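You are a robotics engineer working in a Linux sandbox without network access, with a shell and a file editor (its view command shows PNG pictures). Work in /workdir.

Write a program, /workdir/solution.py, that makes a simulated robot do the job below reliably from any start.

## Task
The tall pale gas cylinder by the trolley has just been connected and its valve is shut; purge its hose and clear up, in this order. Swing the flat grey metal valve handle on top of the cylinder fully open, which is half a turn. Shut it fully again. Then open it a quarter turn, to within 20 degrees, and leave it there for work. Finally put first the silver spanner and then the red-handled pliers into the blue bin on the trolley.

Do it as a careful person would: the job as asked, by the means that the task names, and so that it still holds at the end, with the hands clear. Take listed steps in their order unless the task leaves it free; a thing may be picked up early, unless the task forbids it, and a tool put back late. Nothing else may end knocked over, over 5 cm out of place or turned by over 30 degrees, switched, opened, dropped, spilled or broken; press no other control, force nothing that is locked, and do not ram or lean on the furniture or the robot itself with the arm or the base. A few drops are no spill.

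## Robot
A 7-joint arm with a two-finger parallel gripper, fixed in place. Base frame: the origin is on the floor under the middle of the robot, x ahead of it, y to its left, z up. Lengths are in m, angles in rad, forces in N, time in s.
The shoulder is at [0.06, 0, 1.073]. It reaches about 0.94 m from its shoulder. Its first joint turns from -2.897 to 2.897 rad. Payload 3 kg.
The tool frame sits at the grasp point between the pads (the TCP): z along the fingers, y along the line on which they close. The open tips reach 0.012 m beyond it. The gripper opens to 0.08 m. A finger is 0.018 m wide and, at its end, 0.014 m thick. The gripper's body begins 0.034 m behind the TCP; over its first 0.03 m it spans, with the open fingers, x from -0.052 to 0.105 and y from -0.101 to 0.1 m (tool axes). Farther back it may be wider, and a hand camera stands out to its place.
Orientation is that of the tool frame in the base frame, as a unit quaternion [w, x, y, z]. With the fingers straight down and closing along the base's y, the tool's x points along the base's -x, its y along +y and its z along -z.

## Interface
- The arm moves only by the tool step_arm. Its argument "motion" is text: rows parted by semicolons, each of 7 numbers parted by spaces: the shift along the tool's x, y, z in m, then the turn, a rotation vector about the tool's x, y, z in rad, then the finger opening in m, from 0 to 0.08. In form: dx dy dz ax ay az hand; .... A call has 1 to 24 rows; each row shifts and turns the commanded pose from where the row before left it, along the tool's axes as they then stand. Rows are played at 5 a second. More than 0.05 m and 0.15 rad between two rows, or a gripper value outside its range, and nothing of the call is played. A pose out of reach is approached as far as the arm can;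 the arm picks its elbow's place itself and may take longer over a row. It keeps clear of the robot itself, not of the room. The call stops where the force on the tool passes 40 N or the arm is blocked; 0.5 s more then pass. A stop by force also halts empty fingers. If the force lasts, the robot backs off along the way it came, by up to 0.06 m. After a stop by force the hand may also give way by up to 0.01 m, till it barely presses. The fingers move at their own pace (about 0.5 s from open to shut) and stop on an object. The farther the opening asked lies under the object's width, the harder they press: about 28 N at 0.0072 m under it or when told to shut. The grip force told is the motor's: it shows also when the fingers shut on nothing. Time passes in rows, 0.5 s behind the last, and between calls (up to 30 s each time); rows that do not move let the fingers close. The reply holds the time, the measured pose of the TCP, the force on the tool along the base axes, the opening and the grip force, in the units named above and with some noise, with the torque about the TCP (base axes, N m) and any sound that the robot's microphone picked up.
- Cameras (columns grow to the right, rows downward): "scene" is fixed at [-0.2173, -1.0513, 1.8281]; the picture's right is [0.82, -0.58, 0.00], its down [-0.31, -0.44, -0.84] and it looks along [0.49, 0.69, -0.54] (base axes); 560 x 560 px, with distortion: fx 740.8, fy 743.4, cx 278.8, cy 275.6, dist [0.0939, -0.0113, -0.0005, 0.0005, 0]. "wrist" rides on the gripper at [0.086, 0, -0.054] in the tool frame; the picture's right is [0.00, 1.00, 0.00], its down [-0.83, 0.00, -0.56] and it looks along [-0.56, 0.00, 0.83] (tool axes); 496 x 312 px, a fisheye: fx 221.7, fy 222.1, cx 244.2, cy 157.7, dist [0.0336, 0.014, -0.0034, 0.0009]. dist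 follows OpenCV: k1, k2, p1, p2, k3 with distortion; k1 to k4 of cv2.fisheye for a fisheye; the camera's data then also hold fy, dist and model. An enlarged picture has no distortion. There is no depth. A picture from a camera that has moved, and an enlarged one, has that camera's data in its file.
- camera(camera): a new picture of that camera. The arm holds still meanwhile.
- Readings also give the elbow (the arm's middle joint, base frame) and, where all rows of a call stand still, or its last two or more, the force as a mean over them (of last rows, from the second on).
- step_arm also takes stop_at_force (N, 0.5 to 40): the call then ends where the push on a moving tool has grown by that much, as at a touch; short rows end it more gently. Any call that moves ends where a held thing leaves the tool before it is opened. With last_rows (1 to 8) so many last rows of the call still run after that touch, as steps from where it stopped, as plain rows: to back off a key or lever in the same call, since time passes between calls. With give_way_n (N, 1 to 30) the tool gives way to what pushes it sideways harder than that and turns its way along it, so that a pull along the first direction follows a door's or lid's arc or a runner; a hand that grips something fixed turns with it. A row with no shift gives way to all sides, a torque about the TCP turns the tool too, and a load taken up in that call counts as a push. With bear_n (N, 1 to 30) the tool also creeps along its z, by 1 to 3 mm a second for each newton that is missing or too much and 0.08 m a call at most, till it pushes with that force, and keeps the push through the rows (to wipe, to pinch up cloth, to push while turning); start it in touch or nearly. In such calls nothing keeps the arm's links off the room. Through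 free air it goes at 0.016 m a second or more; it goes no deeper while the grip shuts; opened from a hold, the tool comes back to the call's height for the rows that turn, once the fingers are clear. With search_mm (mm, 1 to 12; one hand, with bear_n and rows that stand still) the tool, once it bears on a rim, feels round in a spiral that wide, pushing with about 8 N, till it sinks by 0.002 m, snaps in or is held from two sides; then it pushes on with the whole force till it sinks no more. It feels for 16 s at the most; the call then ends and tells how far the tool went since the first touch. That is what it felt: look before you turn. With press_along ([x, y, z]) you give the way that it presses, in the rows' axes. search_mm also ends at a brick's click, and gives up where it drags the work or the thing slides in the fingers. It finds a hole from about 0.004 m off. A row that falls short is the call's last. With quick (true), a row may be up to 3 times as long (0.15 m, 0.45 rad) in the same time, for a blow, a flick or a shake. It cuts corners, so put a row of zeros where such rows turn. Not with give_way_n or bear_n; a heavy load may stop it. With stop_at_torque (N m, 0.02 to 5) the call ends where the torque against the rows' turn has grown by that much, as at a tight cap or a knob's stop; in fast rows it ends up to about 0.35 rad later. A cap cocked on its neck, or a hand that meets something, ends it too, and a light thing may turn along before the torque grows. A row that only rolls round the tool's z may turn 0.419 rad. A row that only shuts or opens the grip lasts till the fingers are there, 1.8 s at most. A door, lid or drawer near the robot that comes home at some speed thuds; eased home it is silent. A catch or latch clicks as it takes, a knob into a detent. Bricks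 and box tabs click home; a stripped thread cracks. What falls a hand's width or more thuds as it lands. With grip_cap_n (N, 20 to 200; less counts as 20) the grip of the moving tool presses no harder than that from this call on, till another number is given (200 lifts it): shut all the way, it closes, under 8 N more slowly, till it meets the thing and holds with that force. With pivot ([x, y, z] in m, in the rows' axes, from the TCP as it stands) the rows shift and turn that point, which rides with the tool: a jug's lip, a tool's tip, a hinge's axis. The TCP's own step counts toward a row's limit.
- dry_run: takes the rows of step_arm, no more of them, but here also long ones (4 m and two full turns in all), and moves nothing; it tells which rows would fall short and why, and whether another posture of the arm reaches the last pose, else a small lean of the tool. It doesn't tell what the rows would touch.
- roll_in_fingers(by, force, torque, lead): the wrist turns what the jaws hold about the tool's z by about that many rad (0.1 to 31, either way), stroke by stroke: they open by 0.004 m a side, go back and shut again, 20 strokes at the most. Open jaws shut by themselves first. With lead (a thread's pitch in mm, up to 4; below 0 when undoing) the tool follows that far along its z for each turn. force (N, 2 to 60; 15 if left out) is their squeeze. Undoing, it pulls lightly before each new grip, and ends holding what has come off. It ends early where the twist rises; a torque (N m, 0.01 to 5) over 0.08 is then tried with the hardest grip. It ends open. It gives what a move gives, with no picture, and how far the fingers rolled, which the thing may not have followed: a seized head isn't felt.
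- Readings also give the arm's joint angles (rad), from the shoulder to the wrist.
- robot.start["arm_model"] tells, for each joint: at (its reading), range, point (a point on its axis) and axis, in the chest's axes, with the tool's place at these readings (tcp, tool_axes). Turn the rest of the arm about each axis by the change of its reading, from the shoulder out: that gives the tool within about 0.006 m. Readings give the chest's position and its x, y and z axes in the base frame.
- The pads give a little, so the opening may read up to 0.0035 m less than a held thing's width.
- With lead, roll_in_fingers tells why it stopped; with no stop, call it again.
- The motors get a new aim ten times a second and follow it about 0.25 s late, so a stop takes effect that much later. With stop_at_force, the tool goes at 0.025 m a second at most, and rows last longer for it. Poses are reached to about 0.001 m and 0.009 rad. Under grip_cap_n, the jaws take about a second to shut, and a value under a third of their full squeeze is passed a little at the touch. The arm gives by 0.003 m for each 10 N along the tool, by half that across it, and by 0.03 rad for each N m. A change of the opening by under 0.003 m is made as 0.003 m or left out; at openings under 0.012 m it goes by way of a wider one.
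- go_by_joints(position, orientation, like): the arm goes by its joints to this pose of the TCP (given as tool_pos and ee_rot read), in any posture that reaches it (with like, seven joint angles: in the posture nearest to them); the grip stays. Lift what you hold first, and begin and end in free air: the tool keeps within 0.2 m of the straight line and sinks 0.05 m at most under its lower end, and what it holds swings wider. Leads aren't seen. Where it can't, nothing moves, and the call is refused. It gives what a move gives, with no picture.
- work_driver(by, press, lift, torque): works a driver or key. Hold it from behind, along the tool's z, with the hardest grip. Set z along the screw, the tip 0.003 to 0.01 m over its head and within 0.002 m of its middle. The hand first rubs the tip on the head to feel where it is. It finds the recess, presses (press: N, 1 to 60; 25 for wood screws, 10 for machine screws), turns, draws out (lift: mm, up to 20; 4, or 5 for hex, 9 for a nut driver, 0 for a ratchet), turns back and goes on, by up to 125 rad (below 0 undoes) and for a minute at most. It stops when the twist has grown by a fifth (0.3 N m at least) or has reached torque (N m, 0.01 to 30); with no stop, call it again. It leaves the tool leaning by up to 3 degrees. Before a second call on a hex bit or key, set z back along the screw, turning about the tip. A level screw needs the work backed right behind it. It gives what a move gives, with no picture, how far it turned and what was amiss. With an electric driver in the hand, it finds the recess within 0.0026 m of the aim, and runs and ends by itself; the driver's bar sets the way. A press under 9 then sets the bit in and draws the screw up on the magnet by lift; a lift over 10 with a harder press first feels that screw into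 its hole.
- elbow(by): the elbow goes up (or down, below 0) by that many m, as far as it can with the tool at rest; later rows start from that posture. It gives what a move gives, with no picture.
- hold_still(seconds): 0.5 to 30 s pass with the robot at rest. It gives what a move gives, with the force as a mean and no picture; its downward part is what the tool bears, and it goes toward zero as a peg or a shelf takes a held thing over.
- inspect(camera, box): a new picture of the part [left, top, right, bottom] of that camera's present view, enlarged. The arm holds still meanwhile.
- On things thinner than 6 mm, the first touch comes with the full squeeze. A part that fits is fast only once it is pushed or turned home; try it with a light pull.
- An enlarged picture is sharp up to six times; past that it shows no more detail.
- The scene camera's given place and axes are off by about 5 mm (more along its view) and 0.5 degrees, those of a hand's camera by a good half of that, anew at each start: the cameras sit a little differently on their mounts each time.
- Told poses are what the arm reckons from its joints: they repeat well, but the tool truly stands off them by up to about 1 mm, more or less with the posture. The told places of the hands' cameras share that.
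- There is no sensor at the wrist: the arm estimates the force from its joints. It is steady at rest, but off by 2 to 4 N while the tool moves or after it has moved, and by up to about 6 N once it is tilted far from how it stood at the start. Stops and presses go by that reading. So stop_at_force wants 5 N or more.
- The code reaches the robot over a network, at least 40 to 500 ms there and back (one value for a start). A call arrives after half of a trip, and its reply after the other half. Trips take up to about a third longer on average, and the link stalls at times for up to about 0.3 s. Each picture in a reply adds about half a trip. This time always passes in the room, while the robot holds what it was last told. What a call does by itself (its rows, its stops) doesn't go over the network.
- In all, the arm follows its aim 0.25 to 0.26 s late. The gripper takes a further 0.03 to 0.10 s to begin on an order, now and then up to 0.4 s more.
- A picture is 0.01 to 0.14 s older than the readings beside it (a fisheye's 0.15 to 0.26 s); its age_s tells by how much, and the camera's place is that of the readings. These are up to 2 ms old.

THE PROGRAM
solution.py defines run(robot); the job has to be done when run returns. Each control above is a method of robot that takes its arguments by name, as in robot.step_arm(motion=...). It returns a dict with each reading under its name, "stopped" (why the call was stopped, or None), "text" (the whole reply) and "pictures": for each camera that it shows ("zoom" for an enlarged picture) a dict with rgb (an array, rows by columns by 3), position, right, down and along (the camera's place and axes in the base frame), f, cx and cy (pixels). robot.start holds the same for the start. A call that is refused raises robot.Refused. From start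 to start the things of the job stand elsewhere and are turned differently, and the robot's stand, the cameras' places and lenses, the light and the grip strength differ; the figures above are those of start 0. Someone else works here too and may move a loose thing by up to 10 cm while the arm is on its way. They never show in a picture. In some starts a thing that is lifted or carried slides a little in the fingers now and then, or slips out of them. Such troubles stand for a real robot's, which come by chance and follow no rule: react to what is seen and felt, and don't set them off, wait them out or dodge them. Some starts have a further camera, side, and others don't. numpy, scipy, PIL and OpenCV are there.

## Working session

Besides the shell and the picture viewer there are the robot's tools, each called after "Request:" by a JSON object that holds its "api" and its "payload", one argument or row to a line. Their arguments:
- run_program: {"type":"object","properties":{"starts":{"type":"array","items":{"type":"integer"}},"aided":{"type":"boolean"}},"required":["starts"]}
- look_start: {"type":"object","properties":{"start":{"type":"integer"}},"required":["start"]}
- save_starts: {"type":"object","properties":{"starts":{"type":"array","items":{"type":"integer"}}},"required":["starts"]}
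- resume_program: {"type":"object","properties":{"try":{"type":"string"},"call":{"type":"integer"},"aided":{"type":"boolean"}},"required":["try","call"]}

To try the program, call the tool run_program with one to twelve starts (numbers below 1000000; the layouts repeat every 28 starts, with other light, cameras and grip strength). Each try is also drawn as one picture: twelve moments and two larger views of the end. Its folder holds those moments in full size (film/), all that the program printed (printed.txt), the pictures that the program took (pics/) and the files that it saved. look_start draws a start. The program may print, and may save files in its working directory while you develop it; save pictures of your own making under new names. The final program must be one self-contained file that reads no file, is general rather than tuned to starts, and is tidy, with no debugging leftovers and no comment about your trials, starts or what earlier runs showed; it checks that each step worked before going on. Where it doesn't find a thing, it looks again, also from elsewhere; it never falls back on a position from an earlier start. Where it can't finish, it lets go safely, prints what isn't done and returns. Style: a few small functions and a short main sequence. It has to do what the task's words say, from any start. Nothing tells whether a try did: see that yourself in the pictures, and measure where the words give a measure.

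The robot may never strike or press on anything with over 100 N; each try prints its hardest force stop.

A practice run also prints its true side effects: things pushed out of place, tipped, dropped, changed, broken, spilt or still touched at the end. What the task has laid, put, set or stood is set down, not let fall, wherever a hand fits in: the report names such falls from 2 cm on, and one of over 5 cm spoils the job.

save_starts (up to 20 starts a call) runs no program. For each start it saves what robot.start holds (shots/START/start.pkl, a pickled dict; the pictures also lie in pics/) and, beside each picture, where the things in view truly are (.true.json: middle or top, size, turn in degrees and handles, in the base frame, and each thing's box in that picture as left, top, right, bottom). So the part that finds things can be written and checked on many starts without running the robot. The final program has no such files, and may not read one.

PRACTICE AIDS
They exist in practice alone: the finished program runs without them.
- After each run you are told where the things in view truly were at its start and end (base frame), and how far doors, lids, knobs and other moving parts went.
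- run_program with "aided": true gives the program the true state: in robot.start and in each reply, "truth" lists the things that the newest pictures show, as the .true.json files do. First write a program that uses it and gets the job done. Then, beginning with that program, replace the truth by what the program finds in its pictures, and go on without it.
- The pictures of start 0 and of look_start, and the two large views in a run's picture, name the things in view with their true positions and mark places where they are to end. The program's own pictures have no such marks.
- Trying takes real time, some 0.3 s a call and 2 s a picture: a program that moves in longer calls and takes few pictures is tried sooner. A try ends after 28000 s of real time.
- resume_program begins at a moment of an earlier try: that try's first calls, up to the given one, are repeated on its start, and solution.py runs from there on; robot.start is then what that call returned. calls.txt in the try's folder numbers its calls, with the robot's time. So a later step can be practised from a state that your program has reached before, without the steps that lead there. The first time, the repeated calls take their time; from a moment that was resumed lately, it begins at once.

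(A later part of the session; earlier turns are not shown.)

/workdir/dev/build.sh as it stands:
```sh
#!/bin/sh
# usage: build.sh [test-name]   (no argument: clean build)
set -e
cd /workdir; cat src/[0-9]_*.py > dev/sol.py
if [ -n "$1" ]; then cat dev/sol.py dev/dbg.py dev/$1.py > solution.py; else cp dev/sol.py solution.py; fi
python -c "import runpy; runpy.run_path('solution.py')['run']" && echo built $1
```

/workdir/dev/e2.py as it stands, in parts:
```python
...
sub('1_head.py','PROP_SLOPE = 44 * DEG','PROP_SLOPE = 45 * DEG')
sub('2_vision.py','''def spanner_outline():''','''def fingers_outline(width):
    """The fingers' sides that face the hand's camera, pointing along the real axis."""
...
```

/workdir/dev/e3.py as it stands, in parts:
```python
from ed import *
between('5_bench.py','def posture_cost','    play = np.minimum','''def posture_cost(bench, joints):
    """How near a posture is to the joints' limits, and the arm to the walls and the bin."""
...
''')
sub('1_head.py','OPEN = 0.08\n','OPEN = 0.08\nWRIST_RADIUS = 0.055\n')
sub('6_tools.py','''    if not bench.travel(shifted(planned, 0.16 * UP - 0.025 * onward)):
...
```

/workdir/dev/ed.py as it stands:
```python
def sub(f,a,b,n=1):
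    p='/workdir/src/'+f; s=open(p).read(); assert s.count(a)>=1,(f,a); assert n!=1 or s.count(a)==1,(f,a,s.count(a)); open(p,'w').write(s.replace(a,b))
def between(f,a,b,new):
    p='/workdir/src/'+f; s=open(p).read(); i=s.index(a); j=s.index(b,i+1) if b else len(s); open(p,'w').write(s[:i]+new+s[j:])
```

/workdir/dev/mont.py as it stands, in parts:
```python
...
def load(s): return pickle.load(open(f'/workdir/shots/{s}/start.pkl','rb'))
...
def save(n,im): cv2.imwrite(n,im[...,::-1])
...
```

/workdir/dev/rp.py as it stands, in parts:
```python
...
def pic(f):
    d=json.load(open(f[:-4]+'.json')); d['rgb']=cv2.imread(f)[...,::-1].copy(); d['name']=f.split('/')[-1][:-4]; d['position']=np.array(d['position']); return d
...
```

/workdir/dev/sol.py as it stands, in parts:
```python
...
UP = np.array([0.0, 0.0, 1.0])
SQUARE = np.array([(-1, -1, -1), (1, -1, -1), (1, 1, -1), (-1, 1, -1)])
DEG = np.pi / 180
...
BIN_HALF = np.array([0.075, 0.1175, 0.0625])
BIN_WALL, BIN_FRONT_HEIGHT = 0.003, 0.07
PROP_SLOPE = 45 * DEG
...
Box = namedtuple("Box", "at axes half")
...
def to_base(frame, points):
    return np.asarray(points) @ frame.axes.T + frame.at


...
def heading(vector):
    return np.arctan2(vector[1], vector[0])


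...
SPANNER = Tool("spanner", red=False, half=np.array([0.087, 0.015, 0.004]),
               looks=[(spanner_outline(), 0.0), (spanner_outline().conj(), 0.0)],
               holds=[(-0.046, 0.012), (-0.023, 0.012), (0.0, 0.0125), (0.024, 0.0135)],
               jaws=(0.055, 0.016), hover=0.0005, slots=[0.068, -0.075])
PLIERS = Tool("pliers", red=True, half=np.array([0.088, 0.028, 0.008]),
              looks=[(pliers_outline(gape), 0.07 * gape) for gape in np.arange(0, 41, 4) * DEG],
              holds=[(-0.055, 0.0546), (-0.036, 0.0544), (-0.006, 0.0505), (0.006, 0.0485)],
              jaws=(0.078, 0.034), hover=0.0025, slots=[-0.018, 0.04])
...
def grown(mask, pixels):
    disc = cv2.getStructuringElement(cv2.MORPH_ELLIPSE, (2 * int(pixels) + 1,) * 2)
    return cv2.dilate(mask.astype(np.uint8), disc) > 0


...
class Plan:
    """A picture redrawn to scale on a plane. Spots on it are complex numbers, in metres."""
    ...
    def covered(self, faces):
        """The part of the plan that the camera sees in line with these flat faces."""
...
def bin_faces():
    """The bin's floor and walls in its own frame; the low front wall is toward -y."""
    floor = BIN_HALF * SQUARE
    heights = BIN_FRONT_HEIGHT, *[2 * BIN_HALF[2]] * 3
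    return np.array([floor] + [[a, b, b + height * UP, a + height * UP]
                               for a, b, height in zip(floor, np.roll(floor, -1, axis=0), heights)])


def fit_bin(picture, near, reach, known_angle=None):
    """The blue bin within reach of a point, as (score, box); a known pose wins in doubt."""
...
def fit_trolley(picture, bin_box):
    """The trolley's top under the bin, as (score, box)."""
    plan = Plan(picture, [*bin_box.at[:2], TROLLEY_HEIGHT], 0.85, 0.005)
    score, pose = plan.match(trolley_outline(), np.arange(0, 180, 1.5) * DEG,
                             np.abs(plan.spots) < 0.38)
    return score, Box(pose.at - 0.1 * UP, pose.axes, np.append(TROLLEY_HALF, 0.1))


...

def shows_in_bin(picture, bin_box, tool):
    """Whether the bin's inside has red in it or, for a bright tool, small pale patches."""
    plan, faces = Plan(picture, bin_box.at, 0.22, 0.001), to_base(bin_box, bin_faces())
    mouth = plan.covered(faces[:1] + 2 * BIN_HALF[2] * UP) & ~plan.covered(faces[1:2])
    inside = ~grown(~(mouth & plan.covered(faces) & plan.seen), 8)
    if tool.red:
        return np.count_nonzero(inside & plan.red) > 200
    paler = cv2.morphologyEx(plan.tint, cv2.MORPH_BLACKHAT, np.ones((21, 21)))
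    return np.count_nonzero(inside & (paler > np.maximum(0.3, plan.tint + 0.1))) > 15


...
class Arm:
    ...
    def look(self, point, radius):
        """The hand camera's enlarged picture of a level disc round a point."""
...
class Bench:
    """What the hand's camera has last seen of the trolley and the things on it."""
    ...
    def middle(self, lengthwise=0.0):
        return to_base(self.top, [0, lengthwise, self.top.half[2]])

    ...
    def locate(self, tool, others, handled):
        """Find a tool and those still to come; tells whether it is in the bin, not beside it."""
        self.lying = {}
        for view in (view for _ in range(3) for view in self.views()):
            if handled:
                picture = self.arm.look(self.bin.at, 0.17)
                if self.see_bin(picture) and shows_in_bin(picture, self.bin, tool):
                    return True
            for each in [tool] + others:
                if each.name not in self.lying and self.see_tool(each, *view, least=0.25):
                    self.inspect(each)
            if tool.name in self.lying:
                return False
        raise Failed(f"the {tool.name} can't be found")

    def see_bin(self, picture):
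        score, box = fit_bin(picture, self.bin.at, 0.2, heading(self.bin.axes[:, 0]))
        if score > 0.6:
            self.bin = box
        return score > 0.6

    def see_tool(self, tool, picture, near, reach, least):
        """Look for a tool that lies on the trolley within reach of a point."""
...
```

View /workdir/runs/044_start125/film.png

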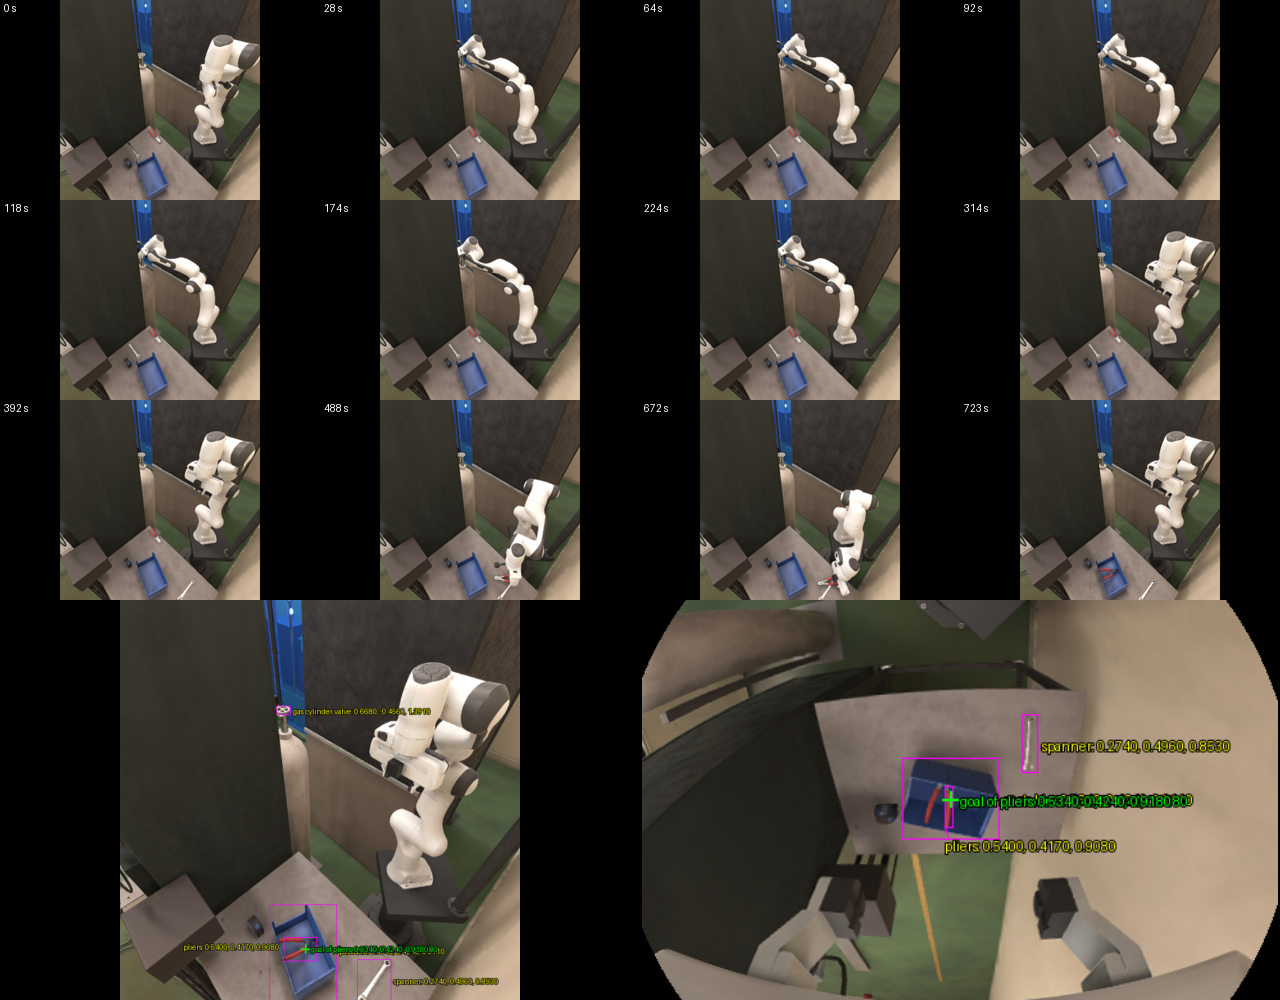

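```bash
cd /workdir; sed -n '150,318p' runs/044_start125/calls.txt | awk '{printf "%s:%s:%s ", $1,$2,substr($4,1,4)}'; echo; ls runs/044_start125/pics | grep png | tr '\n' ' '; cat dev/rp.py
```

```text
150:291.4:hold 151:291.5:insp 152:297.7:hold 153:297.9:insp 154:307.5:hold 155:307.7:insp 156:313.6:step 157:316.0:go_b 158:318.4:go_b 159:320.1:go_b 160:323.2:step 161:324.4:hold 162:324.6:insp 163:330.0:step 164:331.2:hold 165:331.4:insp 166:334.2:step 167:339.7:step 168:341.3:step 169:342.1:step 170:343.0:step 171:344.9:step 172:348.0:step 173:349.7:step 174:357.8:go_b 175:364.7:go_b 176:366.6:go_b 177:372.1:step 178:374.6:step 179:379.1:step 180:380.8:step 181:382.7:step 182:385.8:step 183:390.6:go_b 184:391.8:hold 185:391.9:insp 186:395.0:hold 187:395.2:insp 188:396.3:go_b 189:397.5:hold 190:397.7:insp 191:408.0:hold 192:408.2:insp 193:413.9:step 194:416.4:go_b 195:418.8:go_b 196:420.8:go_b 197:424.2:step 198:425.3:hold 199:425.6:insp 200:432.4:step 201:433.6:hold 202:433.8:insp 203:438.4:step 204:443.9:step 205:445.2:step 206:446.1:step 207:447.1:step 208:449.0:step 209:452.1:step 210:453.8:step 211:461.9:go_b 212:467.0:go_b 213:469.0:go_b 214:474.5:step 215:477.0:step 216:480.9:step 217:482.6:step 218:484.6:step 219:487.7:step 220:491.3:go_b 221:492.5:hold 222:492.7:insp 223:495.3:hold 224:495.5:insp 225:503.5:hold 226:503.6:insp 227:509.1:step 228:511.5:go_b 229:514.4:go_b 230:516.6:go_b 231:519.7:step 232:520.9:hold 233:521.0:insp 234:528.0:step 235:529.1:hold 236:529.3:insp 237:533.8:step 238:539.3:step 239:541.0:step 240:541.9:step 241:542.7:step 242:544.6:step 243:546.2:step 244:547.9:step 245:549.6:step 246:551.9:step 247:555.1:go_b 248:556.3:hold 249:556.5:insp 250:559.2:hold 251:559.4:insp 252:568.3:hold 253:568.5:insp 254:574.4:step 255:576.8:go_b 256:579.6:go_b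 257:582.0:go_b 258:585.1:step 259:586.3:hold 260:586.5:insp 261:593.7:step 262:594.9:hold 263:595.1:insp 264:599.7:step 265:605.2:step 266:606.3:step 267:607.2:step 268:608.1:step 269:610.0:step 270:611.8:step 271:613.5:step 272:615.4:step 273:617.3:step 274:620.5:go_b 275:621.7:hold 276:621.9:insp 277:624.3:hold 278:624.6:insp 279:631.7:hold 280:631.9:insp 281:637.4:step 282:639.7:go_b 283:642.3:go_b 284:644.7:go_b 285:648.1:step 286:649.3:hold 287:649.4:insp 288:656.0:step 289:657.2:hold 290:657.4:insp 291:661.1:step 292:666.6:step 293:668.0:step 294:668.9:step 295:669.8:step 296:671.7:step 297:674.8:step 298:676.5:step 299:678.8:go_b 300:685.0:go_b 301:687.0:go_b 302:688.2:hold 303:688.3:insp 304:692.8:step 305:694.0:hold 306:694.2:insp 307:699.9:step 308:705.4:step 309:707.1:step 310:709.8:step 311:711.5:step 312:713.3:step 313:717.7:go_b 314:718.9:hold 315:719.1:insp 316:721.5:hold 317:721.8:insp 318:722.9:go_b 
000_scene.png 000_side.png 000_wrist.png 002_wrist.png 006_zoom.png 008_zoom.png 013_zoom.png 016_zoom.png 019_zoom.png 031_zoom.png 039_zoom.png 047_zoom.png 055_zoom.png 063_zoom.png 071_zoom.png 079_zoom.png 086_zoom.png 093_zoom.png 100_zoom.png 107_zoom.png 115_zoom.png 122_zoom.png 129_zoom.png 136_zoom.png 143_zoom.png 149_zoom.png 156_zoom.png 163_zoom.png 170_zoom.png 176_zoom.png 183_zoom.png 186_zoom.png 188_zoom.png 196_zoom.png 200_zoom.png 223_zoom.png 225_zoom.png 228_zoom.png 230_zoom.png 238_zoom.png 241_zoom.png 264_zoom.png 266_zoom.png 268_zoom.png 276_zoom.png 279_zoom.png 293_zoom.png 295_zoom.png 297_zoom.png 305_zoom.png 308_zoom.png 322_zoom.png 324_zoom.png 326_zoom.png 334_zoom.png 337_zoom.png 351_zoom.png 354_zoom.png 364_zoom.png 366_zoom.png import json,glob,cv2,numpy as np,sys
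sys.path.insert(0,'/workdir/dev')
from mont import *
def pic(f):
    d=json.load(open(f[:-4]+'.json')); d['rgb']=cv2.imread(f)[...,::-1].copy(); d['name']=f.split('/')[-1][:-4]; d['position']=np.array(d['position']); return d
def pics(run): return [pic(f) for f in sorted(glob.glob(f'/workdir/runs/{run}/pics/*.png'))]
def sheet(P,cols,w=400,out='/workdir/dev/m.png'):
    save(out,montage([cv2.resize(p['rgb'],None,fx=w/max(p['rgb'].shape),fy=w/max(p['rgb'].shape),interpolation=cv2.INTER_AREA) for p in P],cols,[p['name'] for p in P]))
if __name__=='__main__':
    P=pics(sys.argv[1]); print([p['name'] for p in P])
    sheet(eval('P['+sys.argv[2]+']'),int(sys.argv[3]),int(sys.argv[4]) if len(sys.argv)>4 else 400)
```

```bash
cd /workdir/dev; cat mont.py; cat > b1.py <<'E'
from rp import *
from sol import *
p=pic('/workdir/runs/044_start125/pics/225_zoom.png')
sc,b=fit_bin(p,np.array([.534,.424,.911]),0.2,28*DEG); print(sc,b.at,heading(b.axes[:,0])/DEG, shows_in_bin(p,b,SPANNER))
plan, faces = Plan(p, b.at, 0.22, 0.001), to_base(b, bin_faces())
mouth = plan.covered(faces[:1] + 2 * BIN_HALF[2] * UP) & ~plan.covered(faces[1:2])
inside = ~grown(~(mouth & plan.covered(faces) & plan.seen), 8)
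paler = cv2.morphologyEx(plan.tint, cv2.MORPH_BLACKHAT, np.ones((21, 21)))
hit=inside & (paler > np.maximum(0.3, plan.tint + 0.1)); print(hit.sum())
a=plan.rgb.clip(0,255).astype(np.uint8); c=a.copy(); c[grown(inside,1)&~inside]=(0,255,0); c[hit]=(255,0,0)
save('m.png',np.hstack([cv2.resize(p['rgb'],(441,441)),a,c]))
E
python b1.py
```

```text
import pickle, cv2, numpy as np, json, sys, os
def load(s): return pickle.load(open(f'/workdir/shots/{s}/start.pkl','rb'))
def truth(s):
    T={}
    for c in ('scene','wrist','side'):
        p=f'/workdir/shots/{s}/pics/000_{c}.true.json'
        if os.path.exists(p):
            for t in json.load(open(p))['things']:
                T.setdefault(t['name'],t).setdefault('cams',[]).append(c)
    return T
def montage(ims,cols,labels=None):
    h=max(i.shape[0] for i in ims); w=max(i.shape[1] for i in ims)
    rows=(len(ims)+cols-1)//cols
    M=np.zeros((rows*h,cols*w,3),np.uint8)
    for k,i in enumerate(ims):
        if i.ndim==2: i=np.dstack([i]*3)
        i=np.ascontiguousarray(i).copy()
        if labels: 
            cv2.putText(i,str(labels[k]),(4,18),0,0.6,(0,0,0),3); cv2.putText(i,str(labels[k]),(4,18),0,0.6,(255,255,0),1)
        M[k//cols*h:k//cols*h+i.shape[0],k%cols*w:k%cols*w+i.shape[1]]=i
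    return M
def save(n,im): cv2.imwrite(n,im[...,::-1])
if __name__=='__main__':
    for s in range(40):
        d=load(s);T=truth(s)
        print(s,'tool',d['tool_pos'],'chest',d['chest position'],'scene',d['pictures']['scene']['position'], 'side',d['pictures'].get('side',{}).get('position'))
        for n,t in T.items(): print('    ',n,t['centre'],t.get('size'),t.get('yaw'),t.get('foot_top_z'),t.get('shut_open'),t.get('axis'),t['cams'])
    for a in range(0,28,12):
        ss=list(range(a,min(a+12,36)))
        save(f'dev/scene{a}.png',montage([load(s)['pictures']['scene']['rgb'] for s in ss],4,ss))
0.954042790717912 [0.53339663 0.42098397 0.9115    ] 27.96003237666474 True
90
```

View /workdir/dev/m.png

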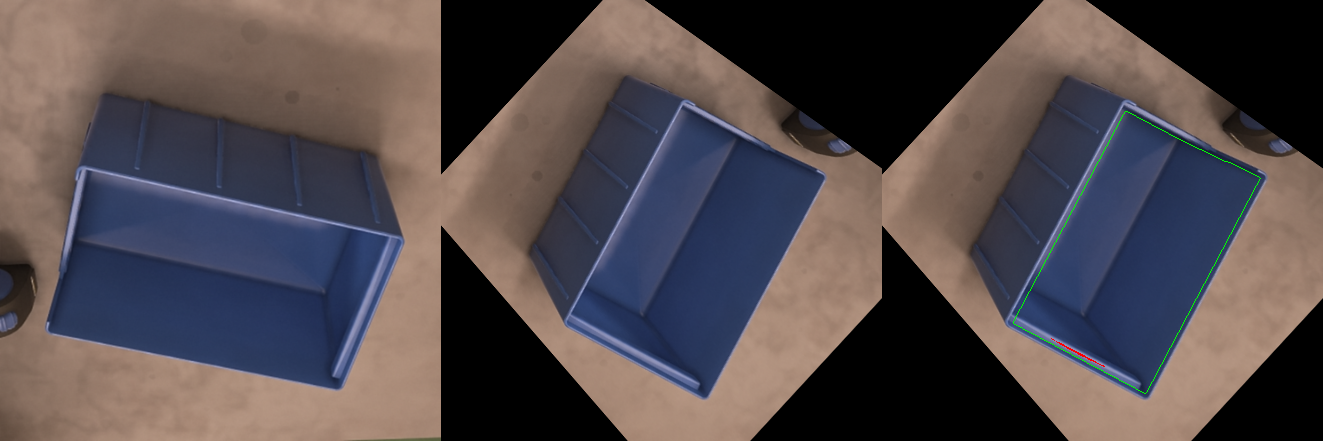

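```bash
cd /workdir/dev; ls; grep -l shows_in_bin *.py; cat ../runs/044_start125/pics/225_zoom.json; echo; cat ../runs/044_start125/pics/223_zoom.json; echo; ls ../runs | cut -c1-3 | uniq -c | tr '\n' ' '; ls ../runs/038_*/ | head -20; ls ../runs/038_start72/pics | tail -5; grep -h "fit_tool" ../runs/038_*/log.txt | head -20
```

```text
b1.py
b2.py
b3.py
b4.py
b5.py
build.sh
c1.py
cam.py
close.pkl
dbg.py
e1.py
e2.py
e3.py
ed.py
f1.py
f2.py
f3.py
f4.py
f5.py
fit.py
kin.py
lg.py
m.png
mk.sh
mont.py
o1.py
o2.py
o3.py
p1.py
p2.py
p2_0.txt
p2_5.txt
p3.py
pk.py
q1.py
q2.py
q3.py
res.py
room.png
rp.py
s1.py
s2.py
scene0.png
scene12.png
scene24.png
side.png
sol.py
sol_v1_clean.py
sol_v2_clean.py
src_bak1
src_bak2
src_bak3
src_bak4
t1.py
t2.py
t3.py
t4.py
t5.py
t6.py
v1.py
v2.py
w1.py
w2.py
w3.py
wrist.png
x1.py
x2.py
x3.py
x4.py
x5.py
x6.py
xlib.py
b1.py
b5.py
dbg.py
sol.py
sol_v1_clean.py
sol_v2_clean.py
{"position": [0.2006, 0.1304, 1.5829], "right": [-0.6804, 0.7328, 0.0033], "down": [0.6054, 0.5596, 0.5659], "along": [0.4129, 0.3871, -0.8244], "f": 1164.1, "cx": 270.9, "cy": 292.7, "age_s": 0.225}
{"position": [0.2006, 0.1305, 1.5829], "right": [-0.6805, 0.7328, 0.0033], "down": [0.6054, 0.5596, 0.5659], "along": [0.4128, 0.3871, -0.8245], "f": 375.9, "cx": 252.2, "cy": 337.7, "age_s": 0.211}
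      1 003       1 004       1 005       1 006       2 007       1 008       1 009       2 010       4 011      12 012       4 013       6 014       6 015       4 016       4 017       1 018       1 019       1 020       1 021       1 022       1 023       1 024       4 025      12 026       1 027      12 028       6 029       1 030       1 031       1 032       1 033       1 034       1 035       1 036       1 037      12 038      12 039       1 040       3 041      12 042      12 043      12 044 ../runs/038_start57/:
calls.txt
film
film.png
log.pkl
log.txt
pics
printed.txt
solution.py

../runs/038_start59/:
calls.txt
film
film.png
log.pkl
log.txt
pics
printed.txt
solution.py

fit_tool #151 spanner 0.47 [ 0.57  -0.404  0.853] y-59 h0.015 true [0.574, -0.401, 0.853] y-59.0 t1 [0.847, 0.858]
fit_tool #153 spanner 0.63 [ 0.57  -0.403  0.853] y-60 h0.015 true [0.574, -0.401, 0.853] y-59.0 t1 [0.847, 0.858]
fit_tool #153 pliers 0.60 [ 0.388 -0.325  0.857] y-58 h0.028 true [0.386, -0.329, 0.857] y-58.0 t1 [0.847, 0.866]
fit_tool #155 pliers 0.71 [ 0.39  -0.325  0.857] y-58 h0.028 true [0.386, -0.329, 0.857] y-58.0 t1 [0.847, 0.866]
fit_tool #162 spanner 0.66 [ 0.572 -0.401  0.853] y-59 h0.015 true [0.574, -0.401, 0.853] y-59.0 t1 [0.847, 0.858]
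fit_tool #165 spanner 0.59 [ 0.573 -0.403  0.853] y-59 h0.015 true [0.574, -0.401, 0.853] y-59.0 t1 [0.847, 0.858]
fit_tool #173 spanner 0.54 [ 0.569 -0.403  0.853] y-59 h0.015 true [0.574, -0.401, 0.853] y-59.0 t1 [0.847, 0.858]
fit_tool #175 spanner 0.63 [ 0.57  -0.403  0.853] y-60 h0.015 true [0.574, -0.401, 0.853] y-59.0 t1 [0.847, 0.858]
fit_tool #175 pliers 0.60 [ 0.388 -0.324  0.857] y-58 h0.028 true [0.386, -0.329, 0.857] y-58.0 t1 [0.847, 0.866]
fit_tool #177 pliers 0.71 [ 0.389 -0.325  0.857] y-58 h0.028 true [0.386, -0.329, 0.857] y-58.0 t1 [0.847, 0.866]
fit_tool #184 spanner 0.60 [ 0.573 -0.401  0.853] y-60 h0.015 true [0.574, -0.401, 0.853] y-59.0 t1 [0.847, 0.858]
fit_tool #187 spanner 0.57 [ 0.573 -0.401  0.853] y-60 h0.015 true [0.574, -0.401, 0.853] y-59.0 t1 [0.847, 0.858]
fit_tool #218 pliers 0.61 [ 0.388 -0.325  0.857] y-58 h0.028 true [0.386, -0.329, 0.857] y-58.0 t1 [0.847, 0.866]
fit_tool #220 pliers 0.71 [ 0.389 -0.325  0.857] y-58 h0.028 true [0.386, -0.329, 0.857] y-58.0 t1 [0.847, 0.866]
fit_tool #227 pliers 0.69 [ 0.393 -0.325  0.857] y-58 h0.028 true [0.386, -0.329, 0.857] y-58.0 t1 [0.847, 0.866]
fit_tool #230 pliers 0.64 [ 0.394 -0.327  0.857] y-58 h0.028 true [0.386, -0.329, 0.857] y-58.0 t1 [0.847, 0.866]
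fit_tool #166 spanner 0.64 [0.306 0.462 0.853] y173 h0.015 true [0.306, 0.463, 0.853] y173.0 t1 [0.847, 0.858]
fit_tool #168 spanner 0.65 [0.304 0.461 0.853] y172 h0.015 true [0.306, 0.463, 0.853] y173.0 t1 [0.847, 0.858]
fit_tool #168 pliers 0.59 [0.038 0.322 0.857] y50 h0.028 true [0.044, 0.319, 0.857] y50.0 t1 [0.847, 0.866]
fit_tool #170 pliers 0.68 [0.037 0.322 0.857] y51 h0.028 true [0.044, 0.319, 0.857] y50.0 t1 [0.847, 0.866]ls: cannot access '../runs/038_start72/pics': No such file or directory
```

```bash
cd /workdir/dev; cat > g1.py <<'E'
from rp import *
from sol import *
import pickle
from multiprocessing import Pool
def one(d):
    F=sorted(glob.glob(d+'/pics/*_zoom.json')); J=[json.load(open(f)) for f in F]; out=[]
    for i in range(len(F)-1):
        a,b=J[i],J[i+1]
        if a['position'][2]>1.55 and a['along'][2]<-0.8 and a['f']<600 and np.linalg.norm(np.subtract(a['position'],b['position']))<0.003:
            o=pic(F[i][:-5]+'.png'); p=pic(F[i+1][:-5]+'.png')
            h,w=p['rgb'].shape[:2]; ray=np.array(p['along'])+np.array(p['right'])*(w/2-p['cx'])/p['f']+np.array(p['down'])*(h/2-p['cy'])/p['f']
            near=p['position']+ray*(0.911-p['position'][2])/ray[2]
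            sc,bx=fit_bin(p,near,0.1)
            if sc>0.8 and np.linalg.norm(bx.at-near)<0.05: out.append((d.split('/')[-1],F[i+1][:-5]+'.png',tuple(bx),'close',F[i][:-5]+'.png'))
            elif not out:
                h,w=o['rgb'].shape[:2]; ray=np.array(o['along'])+np.array(o['right'])*(w/2-o['cx'])/o['f']+np.array(o['down'])*(h/2-o['cy'])/o['f']
                sc,bx=fit_bin(o,o['position']+ray*(0.911-o['position'][2])/ray[2],0.5)
                out.append((d.split('/')[-1],F[i][:-5]+'.png',tuple(bx),'first',F[i][:-5]+'.png'))
    return out
D=[d for d in sorted(glob.glob('/workdir/runs/*')) if d.split('/')[-1][:3] in ('026','028','038','039','043','044')]
with Pool(2) as P: R=sum(P.map(one,D),[])
pickle.dump(R,open('bins.pkl','wb')); print(len(R),sum(r[3]=='first' for r in R))
E
time OMP_NUM_THREADS=1 python g1.py
```

```text
297 72
real	0m29.896s
user	0m48.785s
sys	0m2.224s
```

```bash
cd /workdir/dev; cat > g2.py <<'E'
from rp import *
from sol import *
import pickle
def meas(p,b):
    plan, faces = Plan(p, b.at, 0.22, 0.001), to_base(b, bin_faces())
    paler = cv2.morphologyEx(plan.tint, cv2.MORPH_BLACKHAT, np.ones((21, 21)))
    pale=paler > np.maximum(0.3, plan.tint + 0.1); res=[]
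    for lip in (0,0.014):
        top=to_base(b,[(BIN_HALF-[0,lip/2,0])*SQUARE*[1,1,-1]-[0,lip/2,0]])
        mouth = plan.covered(top) & ~plan.covered(faces[1:2])
        inside = ~grown(~(mouth & plan.covered(faces) & plan.seen), 8)
        res.append(np.count_nonzero(inside&pale))
    c=plan.rgb.clip(0,255).astype(np.uint8); c[grown(inside,1)&~inside]=(0,255,0); c[inside&pale]=(255,255,0)
    return res,np.count_nonzero(inside&plan.red),c
R=pickle.load(open('bins.pkl','rb')); out=[]
for run,f,b,kind,_ in R:
    res,red,c=meas(pic(f),Box(*b)); out.append((run,f[-12:-9],kind,res,red,c))
last=None
for run,n,kind,res,red,c in out:
    if run!=last: print('\n',run[:3]+run[9:],end=': '); last=run
    print(f'{kind[0]}{res[0]}/{res[1]}'+(f'r{red}' if red else ''),end='  ')
pickle.dump(out,open('/tmp/bins2.pkl','wb'))
E
python g2.py
```

```text
 02610: f0/0  c240/240  c255/255  c248/248  c242/242  c246/246  c257/257  c252/252  c247/247  c247/247  c243/243  c239/239  
 02656: f0/0  c728/728  c4140/4140r2525  
 02658: f0/0  c0/0  c0/0  c0/0  c0/0  c115/115  c2027/2028r1444  
 02660: f0/0  c0/0  c0/0  c1570/1570  c1561/1561  c6265/6258r3374  
 02661: f0/0  c911/911  c889/889  c3587/3586r2082  
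 02662: f0/0  c0/0  c185/185  c187/188  c2691/2691r1876  
 02663: f0/0  c1192/1192  c1191/1191  c1198/1198  c5085/5085r2960  
 02664: f0/0  c0/0  c0/0  c0/0  c0/0  c1953/1953  c1939/1939  c6824/6823r3871  
 02667: f0/0  c1950/1949  c6638/6638r3561  
 02668: f0/0  c0/0  c0/0  c607/607  c4196/4195r2772  
 02669: f0/0  c0/0  c0/0  c84/84  c92/92  c4253/4250r3149  
 02670: f0/0  c0/0  c574/574  c4356/4356r2819  
 02871: f0/0  
 02872: f0/0  
 02873: f0/0  
 02874: f0/0  
 02875: f0/0  
 02876: f0/0  
 02877: f0/0  
 02878: f0/0  
 02879: f0/0  
 02881: f0/0  
 02882: f0/0  
 02883: f0/0  
 03857: f0/0  c0/0  c166/167  c2095/2091r1540  
 03859: f0/0  c0/0  c1921/1921  c1921/1921  c6495/6490r3563  
 03865: f0/0  c1025/1025  c3725/3725r2136  
 03873: f0/0  c1452/1452  c5546/5546r3244  
 03874: f0/0  c0/0  c0/0  c187/163  c2682/2666r1988  
 03877: f0/0  c0/0  c0/0  c1333/1333  c1318/1318  c5563/5563r3437  
 03878: f0/0  c0/0  c472/375  c472/387  c4474/4276r2984  
 03879: f0/0  c0/0  c0/0  c0/0  c183/183  c173/173  c186/186  c218/218  c2853/2853r2130  
 03880: f0/0  c658/658  c640/640  c3852/3852r2421  
 03881: f0/0  c89/89  c2335/2329r1753  
 03882: f0/0  c0/0  c0/0  c0/0  c0/0  c402/402  c411/411  c1962/1962r1163  
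 03883: f0/0  c0/0  c1588/1588  c1598/1598  c5731/5733r3149  
 039100: f0/0  c560/560  c560/560  c597/597  c3745/3745r2382  
 039101: f0/0  c0/0  c1541/1541  c5304/5304r3097  
 039102: f0/0  c0/0  c0/0  c153/151  c2603/2603r1934  
 039103: f0/0  c165/150  c2924/2780r2122  
 039104: f0/0  c0/0  c112/111  c121/126  c115/116  c99/99  c108/110  c2071/2081r1533  
 039105: f0/0  c0/0  c1326/1326  c5543/5543r3436  
 039106: f0/0  
 039107: f0/0  c415/415  c405/405  c3040/3039r2084  
 039108: f0/0  c461/461  c451/451  c3367/3367r2275  
 039109: f0/0  c127/127  c2356/2358r1754  
 039110: f0/0  c0/0  c182/182  c1967/1968r1274  
 039111: f0/0  c0/0  c1579/1579  c1555/1555  c1581/1581  c5673/5671r3165  
 043112: f0/0  c797/797  c3999/3999r2413  
 043113: f0/0  c145/145  c144/145  c2146/2146r1520  
 043114: f0/0  c0/0  c44/43  c1966/1962r1467  
 043115: f0/0  c0/0  c1924/1924  c1906/1906  c1916/1916  c6531/6536r3486  
 043116: f0/0  c0/0  c0/0  c1592/1592  c5913/5922r3089  
 043117: f0/0  c0/0  c244/244  c247/247  c2611/2609r1977  
 043118: f0/0  c279/284  c260/263  c2544/2546r1808  
 043119: f0/0  c0/0  c0/0  c952/952  c955/955  c4887/4887r2952  
 043120: f0/0  c0/0  c0/0  c1851/1851  c6245/6245r3537  
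 043121: f0/0  c1189/1189  c3934/3932r2249  
 043122: f0/0  c384/384  c3110/3110r2275  
 043123: f0/0  c1877/1877  c6406/6401r3579  
 044124: f0/0  c0/0  c0/0  c0/0  c823/740  c4572/4464r2646  
 044125: f0/0  c90/0  c84/0  c97/0  c92/0  c4492/4434r3526  
 044126: f0/0  c0/0  c674/674  c3952/3952r2635  
 044127: f0/0  c255/167  c279/187  c3320/3223r2506  
 044128: f0/0  c672/672  c3675/3675r2339  
 044129: f0/0  c1476/1476  c5547/5547r3271  
 044130: f0/0  c0/0  c0/0  c209/209  c2689/2679r1979  
 044131: f0/0  c169/97  c3335/3128r2291  
 044132: f0/0  c137/142  c174/172  c2161/2166r1606  
 044133: f0/0  c0/0  c1233/1233  c5341/5341r3330  
 044134: f0/0  c0/0  c0/0  c0/0  c291/274  c300/283  c304/286  c296/292  c3956/3935r2666  
 044135: f0/0  c396/396  c375/375  c3078/3078r2145  
```

```bash
cd /workdir/dev; cat > g3.py <<'E'
from rp import *
import sol
from sol import *
import pickle
from multiprocessing import Pool
R=pickle.load(open('bins.pkl','rb')); M=pickle.load(open('/tmp/bins2.pkl','rb'))
S=[]
_f=sol.fit_tool
def ft(*a):
    r=_f(*a); S.append(r[0]); return r
sol.fit_tool=ft
def one(i):
    run,f,b,kind,o=R[i]; p=pic(o); B=Bench.__new__(Bench); B.lying={}; B.bin=Box(*b); B.top=fit_trolley(p,B.bin)[1]; S.clear()
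    for t in (SPANNER,PLIERS): B.see_tool(t,p,B.middle(),0.45,0.3)
    return run,f[-12:-9],M[i][3][1]>15,M[i][4]>200,*S
with Pool(2) as P: O=P.map(one,range(len(R)))
for k,name in ((0,'spanner'),(1,'pliers')):
    print(name,'in bin, highest',[(o[0],o[1],round(o[4+k],2)) for o in sorted((o for o in O if o[2+k]),key=lambda o:-o[4+k])[:8]])
    print(name,'out, lowest',[(o[0],o[1],round(o[4+k],2)) for o in sorted((o for o in O if not o[2+k]),key=lambda o:o[4+k])[:14]])
E
time OMP_NUM_THREADS=1 python g3.py | sed 's/np.float64//g'
```

```text
Still running in the background as job /tmp/bash_jobs.1000/a08319adf0d3 (pid 9044).
```

```bash
cat /tmp/bash_jobs.1000/a08319adf0d3/std*; ps aux | grep g3.py | head
```

```text
agent     9389  0.0  0.0   4320  2664 ?        S    17:56   0:00 grep g3.py
```

```bash
cat /tmp/bash_jobs.1000/a08319adf0d3/std*
```

```text
real	27m9.934s
user	52m32.381s
sys	0m7.756s
spanner in bin, highest [('044_start125', '366', (0.63)), ('026_start10', '370', (0.32)), ('038_start79', '414', (0.32)), ('026_start64', '394', (0.32)), ('026_start10', '297', (0.32)), ('044_start126', '254', (0.32)), ('026_start10', '349', (0.31)), ('026_start10', '392', (0.31))]
spanner out, lowest [('026_start70', '006', (0.26)), ('044_start126', '006', (0.28)), ('039_start104', '234', (0.31)), ('038_start59', '010', (0.32)), ('039_start103', '006', (0.33)), ('043_start117', '006', (0.33)), ('038_start73', '006', (0.33)), ('039_start104', '006', (0.33)), ('028_start72', '006', (0.33)), ('026_start69', '006', (0.33)), ('039_start100', '006', (0.34)), ('039_start109', '006', (0.34)), ('043_start120', '006', (0.34)), ('039_start105', '006', (0.34))]
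pliers in bin, highest [('044_start131', '274', (0.25)), ('026_start64', '435', (0.22)), ('044_start127', '322', (0.22)), ('039_start100', '339', (0.22)), ('038_start78', '363', (0.22)), ('039_start103', '292', (0.21)), ('026_start68', '372', (0.21)), ('039_start105', '316', (0.21))]
pliers out, lowest [('026_start10', '006', (0.0)), ('026_start56', '006', (0.0)), ('026_start58', '006', (0.0)), ('026_start60', '006', (0.0)), ('026_start61', '006', (0.0)), ('026_start62', '006', (0.0)), ('026_start63', '006', (0.0)), ('026_start64', '006', (0.0)), ('026_start67', '006', (0.0)), ('026_start68', '006', (0.0)), ('026_start69', '006', (0.0)), ('026_start70', '006', (0.0)), ('028_start71', '006', (0.0)), ('028_start72', '006', (0.0))]
```

```bash
cd /workdir/dev; python - <<'E'
from ed import *
sub('1_head.py','BIN_WALL, BIN_FRONT_HEIGHT = 0.003, 0.07','BIN_WALL, BIN_LIP, BIN_FRONT_HEIGHT = 0.003, 0.015, 0.07')
between('2_vision.py','def shows_in_bin','    inside = ~grown','''def shows_in_bin(picture, bin_box, tool):
    """Whether the bin's inside has red in it or, for a bright tool, small pale patches.

    The lip of the back wall is left out, as it glints like steel.
    """
    plan, faces = Plan(picture, bin_box.at, 0.22, 0.001), to_base(bin_box, bin_faces())
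    rim = np.minimum(-SQUARE * BIN_HALF, BIN_HALF - [0, BIN_LIP, 0])
    mouth = plan.covered(to_base(bin_box, [rim])) & ~plan.covered(faces[1:2])
''')
sub('5_bench.py','''            if handled:
                picture = self.arm.look(self.bin.at, 0.17)
                if self.see_bin(picture) and shows_in_bin(picture, self.bin, tool):
                    return True
''','''            if handled and self.in_bin(tool, view):
                return True
''')
sub('5_bench.py','''    def see_bin(self, picture):''','''    def in_bin(self, tool, view):
        """Whether the tool shows in the bin and the view has nothing just like it outside."""
        picture = self.arm.look(self.bin.at, 0.17)
        return (self.see_bin(picture) and shows_in_bin(picture, self.bin, tool)
                and not self.see_tool(tool, *view, least=0.4))

    def see_bin(self, picture):''')
E
cd ..; dev/build.sh; awk 'length>100' solution.py; cd dev; python - <<'E'
from rp import *
from sol import *
import pickle
R=pickle.load(open('bins.pkl','rb')); M=pickle.load(open('/tmp/bins2.pkl','rb')); bad=0
for (run,f,b,kind,_),m in zip(R,M):
    p=pic(f); got=shows_in_bin(p,Box(*b),SPANNER),shows_in_bin(p,Box(*b),PLIERS)
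    if got!=(m[3][1]>15,m[4]>200): print(run,f,got,m[3]); bad+=1
print('disagreements',bad,'of',len(R))
E
```

```text
built
disagreements 0 of 297
```

Request:
{"api": "run_program", "payload": {
  "starts": [125,136,137,138,139,140,141,142,143,144,145,146]
}}

```text
start 125: the program ran to its end; ended at 773 s after 342 calls; force stops 0; side effects: none; picture: runs/045_start125/film.png
truly, at the start (base frame, m): gas cylinder valve middle [0.668, -0.456, 1.391], turned to 0.0 degrees (shut 0.0, open 180.0); spanner middle [0.703, 0.218, 0.853], turned 133.0 degrees; parts bin middle [0.534, 0.424, 0.911], turned 28.0 degrees; pliers middle [0.53, 0.082, 0.857], turned 126.0 degrees
truly, at the end (base frame, m): gas cylinder valve middle [0.668, -0.456, 1.391], turned to 89.7 degrees (shut 0.0, open 180.0); spanner middle [0.501, 0.481, 0.909], turned -151.0 degrees; parts bin middle [0.53, 0.421, 0.911], turned 27.0 degrees; pliers middle [0.528, 0.43, 0.897], turned -126.0 degrees
truly, parts that move: gas cylinder valve turns from 0 (shut) to 180 (open) degrees: 0 at the start, 0 to 180 on the way, 89.7 at the end

start 136: the program ran to its end; ended at 604 s after 275 calls; force stops 0; side effects: none; picture: runs/045_start136/film.png
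truly, at the start (base frame, m): gas cylinder valve middle [0.15, -0.844, 1.391], turned to 0.0 degrees (shut 0.0, open 180.0); spanner middle [0.493, -0.187, 0.853], turned 47.0 degrees; parts bin middle [0.48, 0.041, 0.911], turned 123.0 degrees; pliers middle [0.464, -0.363, 0.857], turned 4.0 degrees
truly, at the end (base frame, m): gas cylinder valve middle [0.15, -0.844, 1.391], turned to 89.7 degrees (shut 0.0, open 180.0); spanner middle [0.424, 0.004, 0.909], turned -55.0 degrees; parts bin middle [0.481, 0.041, 0.911], turned 123.0 degrees; pliers middle [0.484, 0.045, 0.909], turned -56.0 degrees
truly, parts that move: gas cylinder valve turns from 0 (shut) to 180 (open) degrees: 0 at the start, 0 to 180 on the way, 89.7 at the end

start 137: the program ran to its end; ended at 540 s after 240 calls; force stops 0; side effects: none; picture: runs/045_start137/film.png
truly, at the start (base frame, m): gas cylinder valve middle [0.844, 0.2, 1.391], turned to 0.0 degrees (shut 0.0, open 180.0); spanner middle [0.384, 0.361, 0.853], turned -4.0 degrees; parts bin middle [-0.006, 0.414, 0.911], turned 78.0 degrees; pliers middle [0.205, 0.346, 0.857], turned -121.0 degrees
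truly, at the end (base frame, m): gas cylinder valve middle [0.844, 0.2, 1.391], turned to 89.1 degrees (shut 0.0, open 180.0); spanner middle [-0.073, 0.427, 0.909], turned 78.0 degrees; parts bin middle [-0.006, 0.415, 0.911], turned 79.0 degrees; pliers middle [0.019, 0.408, 0.909], turned 80.0 degrees
truly, parts that move: gas cylinder valve turns from 0 (shut) to 180 (open) degrees: 0 at the start, 0 to 180 on the way, 89.1 at the end

start 138: the program ran to its end; ended at 735 s after 349 calls; force stops 0; side effects: none; picture: runs/045_start138/film.png
truly, at the start (base frame, m): gas cylinder valve middle [0.703, -0.42, 1.391], turned to 0.0 degrees (shut 0.0, open 180.0); spanner middle [0.65, 0.192, 0.853], turned 155.0 degrees; parts bin middle [0.532, 0.421, 0.911], turned -121.0 degrees; pliers middle [0.534, 0.182, 0.857], turned 135.0 degrees
truly, at the end (base frame, m): gas cylinder valve middle [0.703, -0.42, 1.391], turned to 89.9 degrees (shut 0.0, open 180.0); spanner middle [0.591, 0.386, 0.909], turned 60.0 degrees; parts bin middle [0.533, 0.423, 0.911], turned -121.0 degrees; pliers middle [0.527, 0.424, 0.909], turned 60.0 degrees
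truly, parts that move: gas cylinder valve turns from 0 (shut) to 180 (open) degrees: 0 at the start, 0 to 180 on the way, 89.9 at the end

start 139: the program ran to its end; ended at 969 s after 455 calls; force stops 0; side effects: none; picture: runs/045_start139/film.png
truly, at the start (base frame, m): gas cylinder valve middle [0.1, -0.844, 1.391], turned to 0.0 degrees (shut 0.0, open 180.0); spanner middle [0.605, -0.424, 0.853], turned -111.0 degrees; parts bin middle [0.609, -0.074, 0.911], turned -30.0 degrees; pliers middle [0.444, -0.359, 0.857], turned 91.0 degrees
truly, at the end (base frame, m): gas cylinder valve middle [0.1, -0.844, 1.391], turned to 86.9 degrees (shut 0.0, open 180.0); spanner middle [0.642, -0.016, 0.909], turned 152.0 degrees; parts bin middle [0.609, -0.074, 0.911], turned -30.0 degrees; pliers middle [0.613, -0.07, 0.898], turned 175.0 degrees
truly, parts that move: gas cylinder valve turns from 0 (shut) to 180 (open) degrees: 0 at the start, 0 to 180 on the way, 86.9 at the end

start 140: the program ran to its end; ended at 736 s after 319 calls; force stops 0; side effects: none; picture: runs/045_start140/film.png
truly, at the start (base frame, m): gas cylinder valve middle [0.15, -0.744, 1.391], turned to 0.0 degrees (shut 0.0, open 180.0); spanner middle [0.549, -0.26, 0.853], turned 29.0 degrees; parts bin middle [0.403, 0.156, 0.911], turned -40.0 degrees; pliers middle [0.369, -0.274, 0.857], turned -107.0 degrees
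truly, at the end (base frame, m): gas cylinder valve middle [0.15, -0.744, 1.391], turned to 89.7 degrees (shut 0.0, open 180.0); spanner middle [0.447, 0.208, 0.909], turned -40.0 degrees; parts bin middle [0.404, 0.155, 0.911], turned -40.0 degrees; pliers middle [0.387, 0.137, 0.909], turned -39.0 degrees
truly, parts that move: gas cylinder valve turns from 0 (shut) to 180 (open) degrees: 0 at the start, 0 to 180 on the way, 89.7 at the end

start 141: the program ran to its end; ended at 470 s after 241 calls; force stops 0; side effects: none; picture: runs/045_start141/film.png
truly, at the start (base frame, m): gas cylinder valve middle [0.1, -0.844, 1.391], turned to 0.0 degrees (shut 0.0, open 180.0); spanner middle [0.574, -0.401, 0.853], turned -59.0 degrees; parts bin middle [0.536, -0.096, 0.911], turned -4.0 degrees; pliers middle [0.386, -0.329, 0.857], turned -58.0 degrees
truly, at the end (base frame, m): gas cylinder valve middle [0.1, -0.844, 1.391], turned to 89.0 degrees (shut 0.0, open 180.0); spanner middle [0.541, -0.026, 0.909], turned -3.0 degrees; parts bin middle [0.538, -0.096, 0.911], turned -3.0 degrees; pliers middle [0.535, -0.122, 0.909], turned 0.0 degrees
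truly, parts that move: gas cylinder valve turns from 0 (shut) to 180 (open) degrees: 0 at the start, 0 to 180 on the way, 89 at the end

start 142: the program ran to its end; ended at 885 s after 392 calls; force stops 0; side effects: none; picture: runs/045_start142/film.png
truly, at the start (base frame, m): gas cylinder valve middle [0.526, -0.385, 1.391], turned to 0.0 degrees (shut 0.0, open 180.0); spanner middle [0.446, 0.378, 0.853], turned 137.0 degrees; parts bin middle [0.301, 0.596, 0.911], turned 106.0 degrees; pliers middle [0.436, 0.274, 0.857], turned 140.0 degrees
truly, at the end (base frame, m): gas cylinder valve middle [0.526, -0.385, 1.391], turned to 87.6 degrees (shut 0.0, open 180.0); spanner middle [0.233, 0.578, 0.909], turned 106.0 degrees; parts bin middle [0.3, 0.597, 0.911], turned 105.0 degrees; pliers middle [0.326, 0.602, 0.909], turned 106.0 degrees
truly, parts that move: gas cylinder valve turns from 0 (shut) to 180 (open) degrees: 0 at the start, 0 to 180 on the way, 87.6 at the end

start 143: the program ran to its end; ended at 668 s after 297 calls; force stops 0; side effects: none; picture: runs/045_start143/film.png
truly, at the start (base frame, m): gas cylinder valve middle [0.794, 0.1, 1.391], turned to 0.0 degrees (shut 0.0, open 180.0); spanner middle [0.306, 0.463, 0.853], turned 173.0 degrees; parts bin middle [0.083, 0.692, 0.911], turned 62.0 degrees; pliers middle [0.045, 0.319, 0.857], turned 50.0 degrees
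truly, at the end (base frame, m): gas cylinder valve middle [0.794, 0.1, 1.391], turned to 89.1 degrees (shut 0.0, open 180.0); spanner middle [0.024, 0.725, 0.909], turned -116.0 degrees; parts bin middle [0.083, 0.692, 0.911], turned 62.0 degrees; pliers middle [0.093, 0.689, 0.909], turned -116.0 degrees
truly, parts that move: gas cylinder valve turns from 0 (shut) to 180 (open) degrees: 0 at the start, 0 to 180 on the way, 89.1 at the end

start 144: the program ran to its end; ended at 739 s after 298 calls; force stops 0; side effects: none; picture: runs/045_start144/film.png
truly, at the start (base frame, m): gas cylinder valve middle [0.894, 0.25, 1.391], turned to 0.0 degrees (shut 0.0, open 180.0); spanner middle [0.42, 0.49, 0.853], turned -143.0 degrees; parts bin middle [0.19, 0.572, 0.911], turned 64.0 degrees; pliers middle [0.349, 0.356, 0.857], turned -180.0 degrees
truly, at the end (base frame, m): gas cylinder valve middle [0.894, 0.25, 1.391], turned to 89.5 degrees (shut 0.0, open 180.0); spanner middle [0.13, 0.602, 0.909], turned -115.0 degrees; parts bin middle [0.19, 0.572, 0.911], turned 64.0 degrees; pliers middle [0.199, 0.569, 0.909], turned -115.0 degrees
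truly, parts that move: gas cylinder valve turns from 0 (shut) to 180 (open) degrees: 0 at the start, 0 to 180 on the way, 89.5 at the end

start 145: the program ran to its end; ended at 568 s after 273 calls; force stops 0; side effects: none; picture: runs/045_start145/film.png
truly, at the start (base frame, m): gas cylinder valve middle [0.703, -0.42, 1.391], turned to 0.0 degrees (shut 0.0, open 180.0); spanner middle [0.43, 0.088, 0.853], turned -130.0 degrees; parts bin middle [0.429, 0.401, 0.911], turned -76.0 degrees; pliers middle [0.622, 0.169, 0.857], turned 121.0 degrees
truly, at the end (base frame, m): gas cylinder valve middle [0.703, -0.42, 1.391], turned to 90.2 degrees (shut 0.0, open 180.0); spanner middle [0.497, 0.411, 0.909], turned -75.0 degrees; parts bin middle [0.432, 0.396, 0.911], turned -78.0 degrees; pliers middle [0.427, 0.388, 0.915], turned 105.0 degrees
truly, parts that move: gas cylinder valve turns from 0 (shut) to 180 (open) degrees: 0 at the start, 0 to 180 on the way, 90.2 at the end

start 146: the program ran to its end; ended at 556 s after 277 calls; force stops 0; side effects: none; picture: runs/045_start146/film.png
truly, at the start (base frame, m): gas cylinder valve middle [0.15, -0.844, 1.391], turned to 0.0 degrees (shut 0.0, open 180.0); spanner middle [0.475, -0.349, 0.853], turned 63.0 degrees; parts bin middle [0.474, -0.014, 0.911], turned -133.0 degrees; pliers middle [0.361, -0.39, 0.857], turned 99.0 degrees
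truly, at the end (base frame, m): gas cylinder valve middle [0.15, -0.844, 1.391], turned to 89.2 degrees (shut 0.0, open 180.0); spanner middle [0.524, -0.06, 0.909], turned 48.0 degrees; parts bin middle [0.475, -0.013, 0.911], turned -133.0 degrees; pliers middle [0.467, -0.008, 0.909], turned 47.0 degrees
truly, parts that move: gas cylinder valve turns from 0 (shut) to 180 (open) degrees: 0 at the start, 0 to 180 on the way, 89.2 at the end
```

```bash
cd /workdir; cp solution.py dev/sol_v3_clean.py; cat runs/045_*/printed.txt
```

```text
(no output)
```

```bash
cd /workdir; cmp solution.py dev/sol_v3_clean.py && cmp solution.py runs/045_start146/solution.py && echo same; wc solution.py; wc -c runs/045_*/printed.txt | tail -1
```

```text
same
 1200  6408 54416 solution.py
0 total
```

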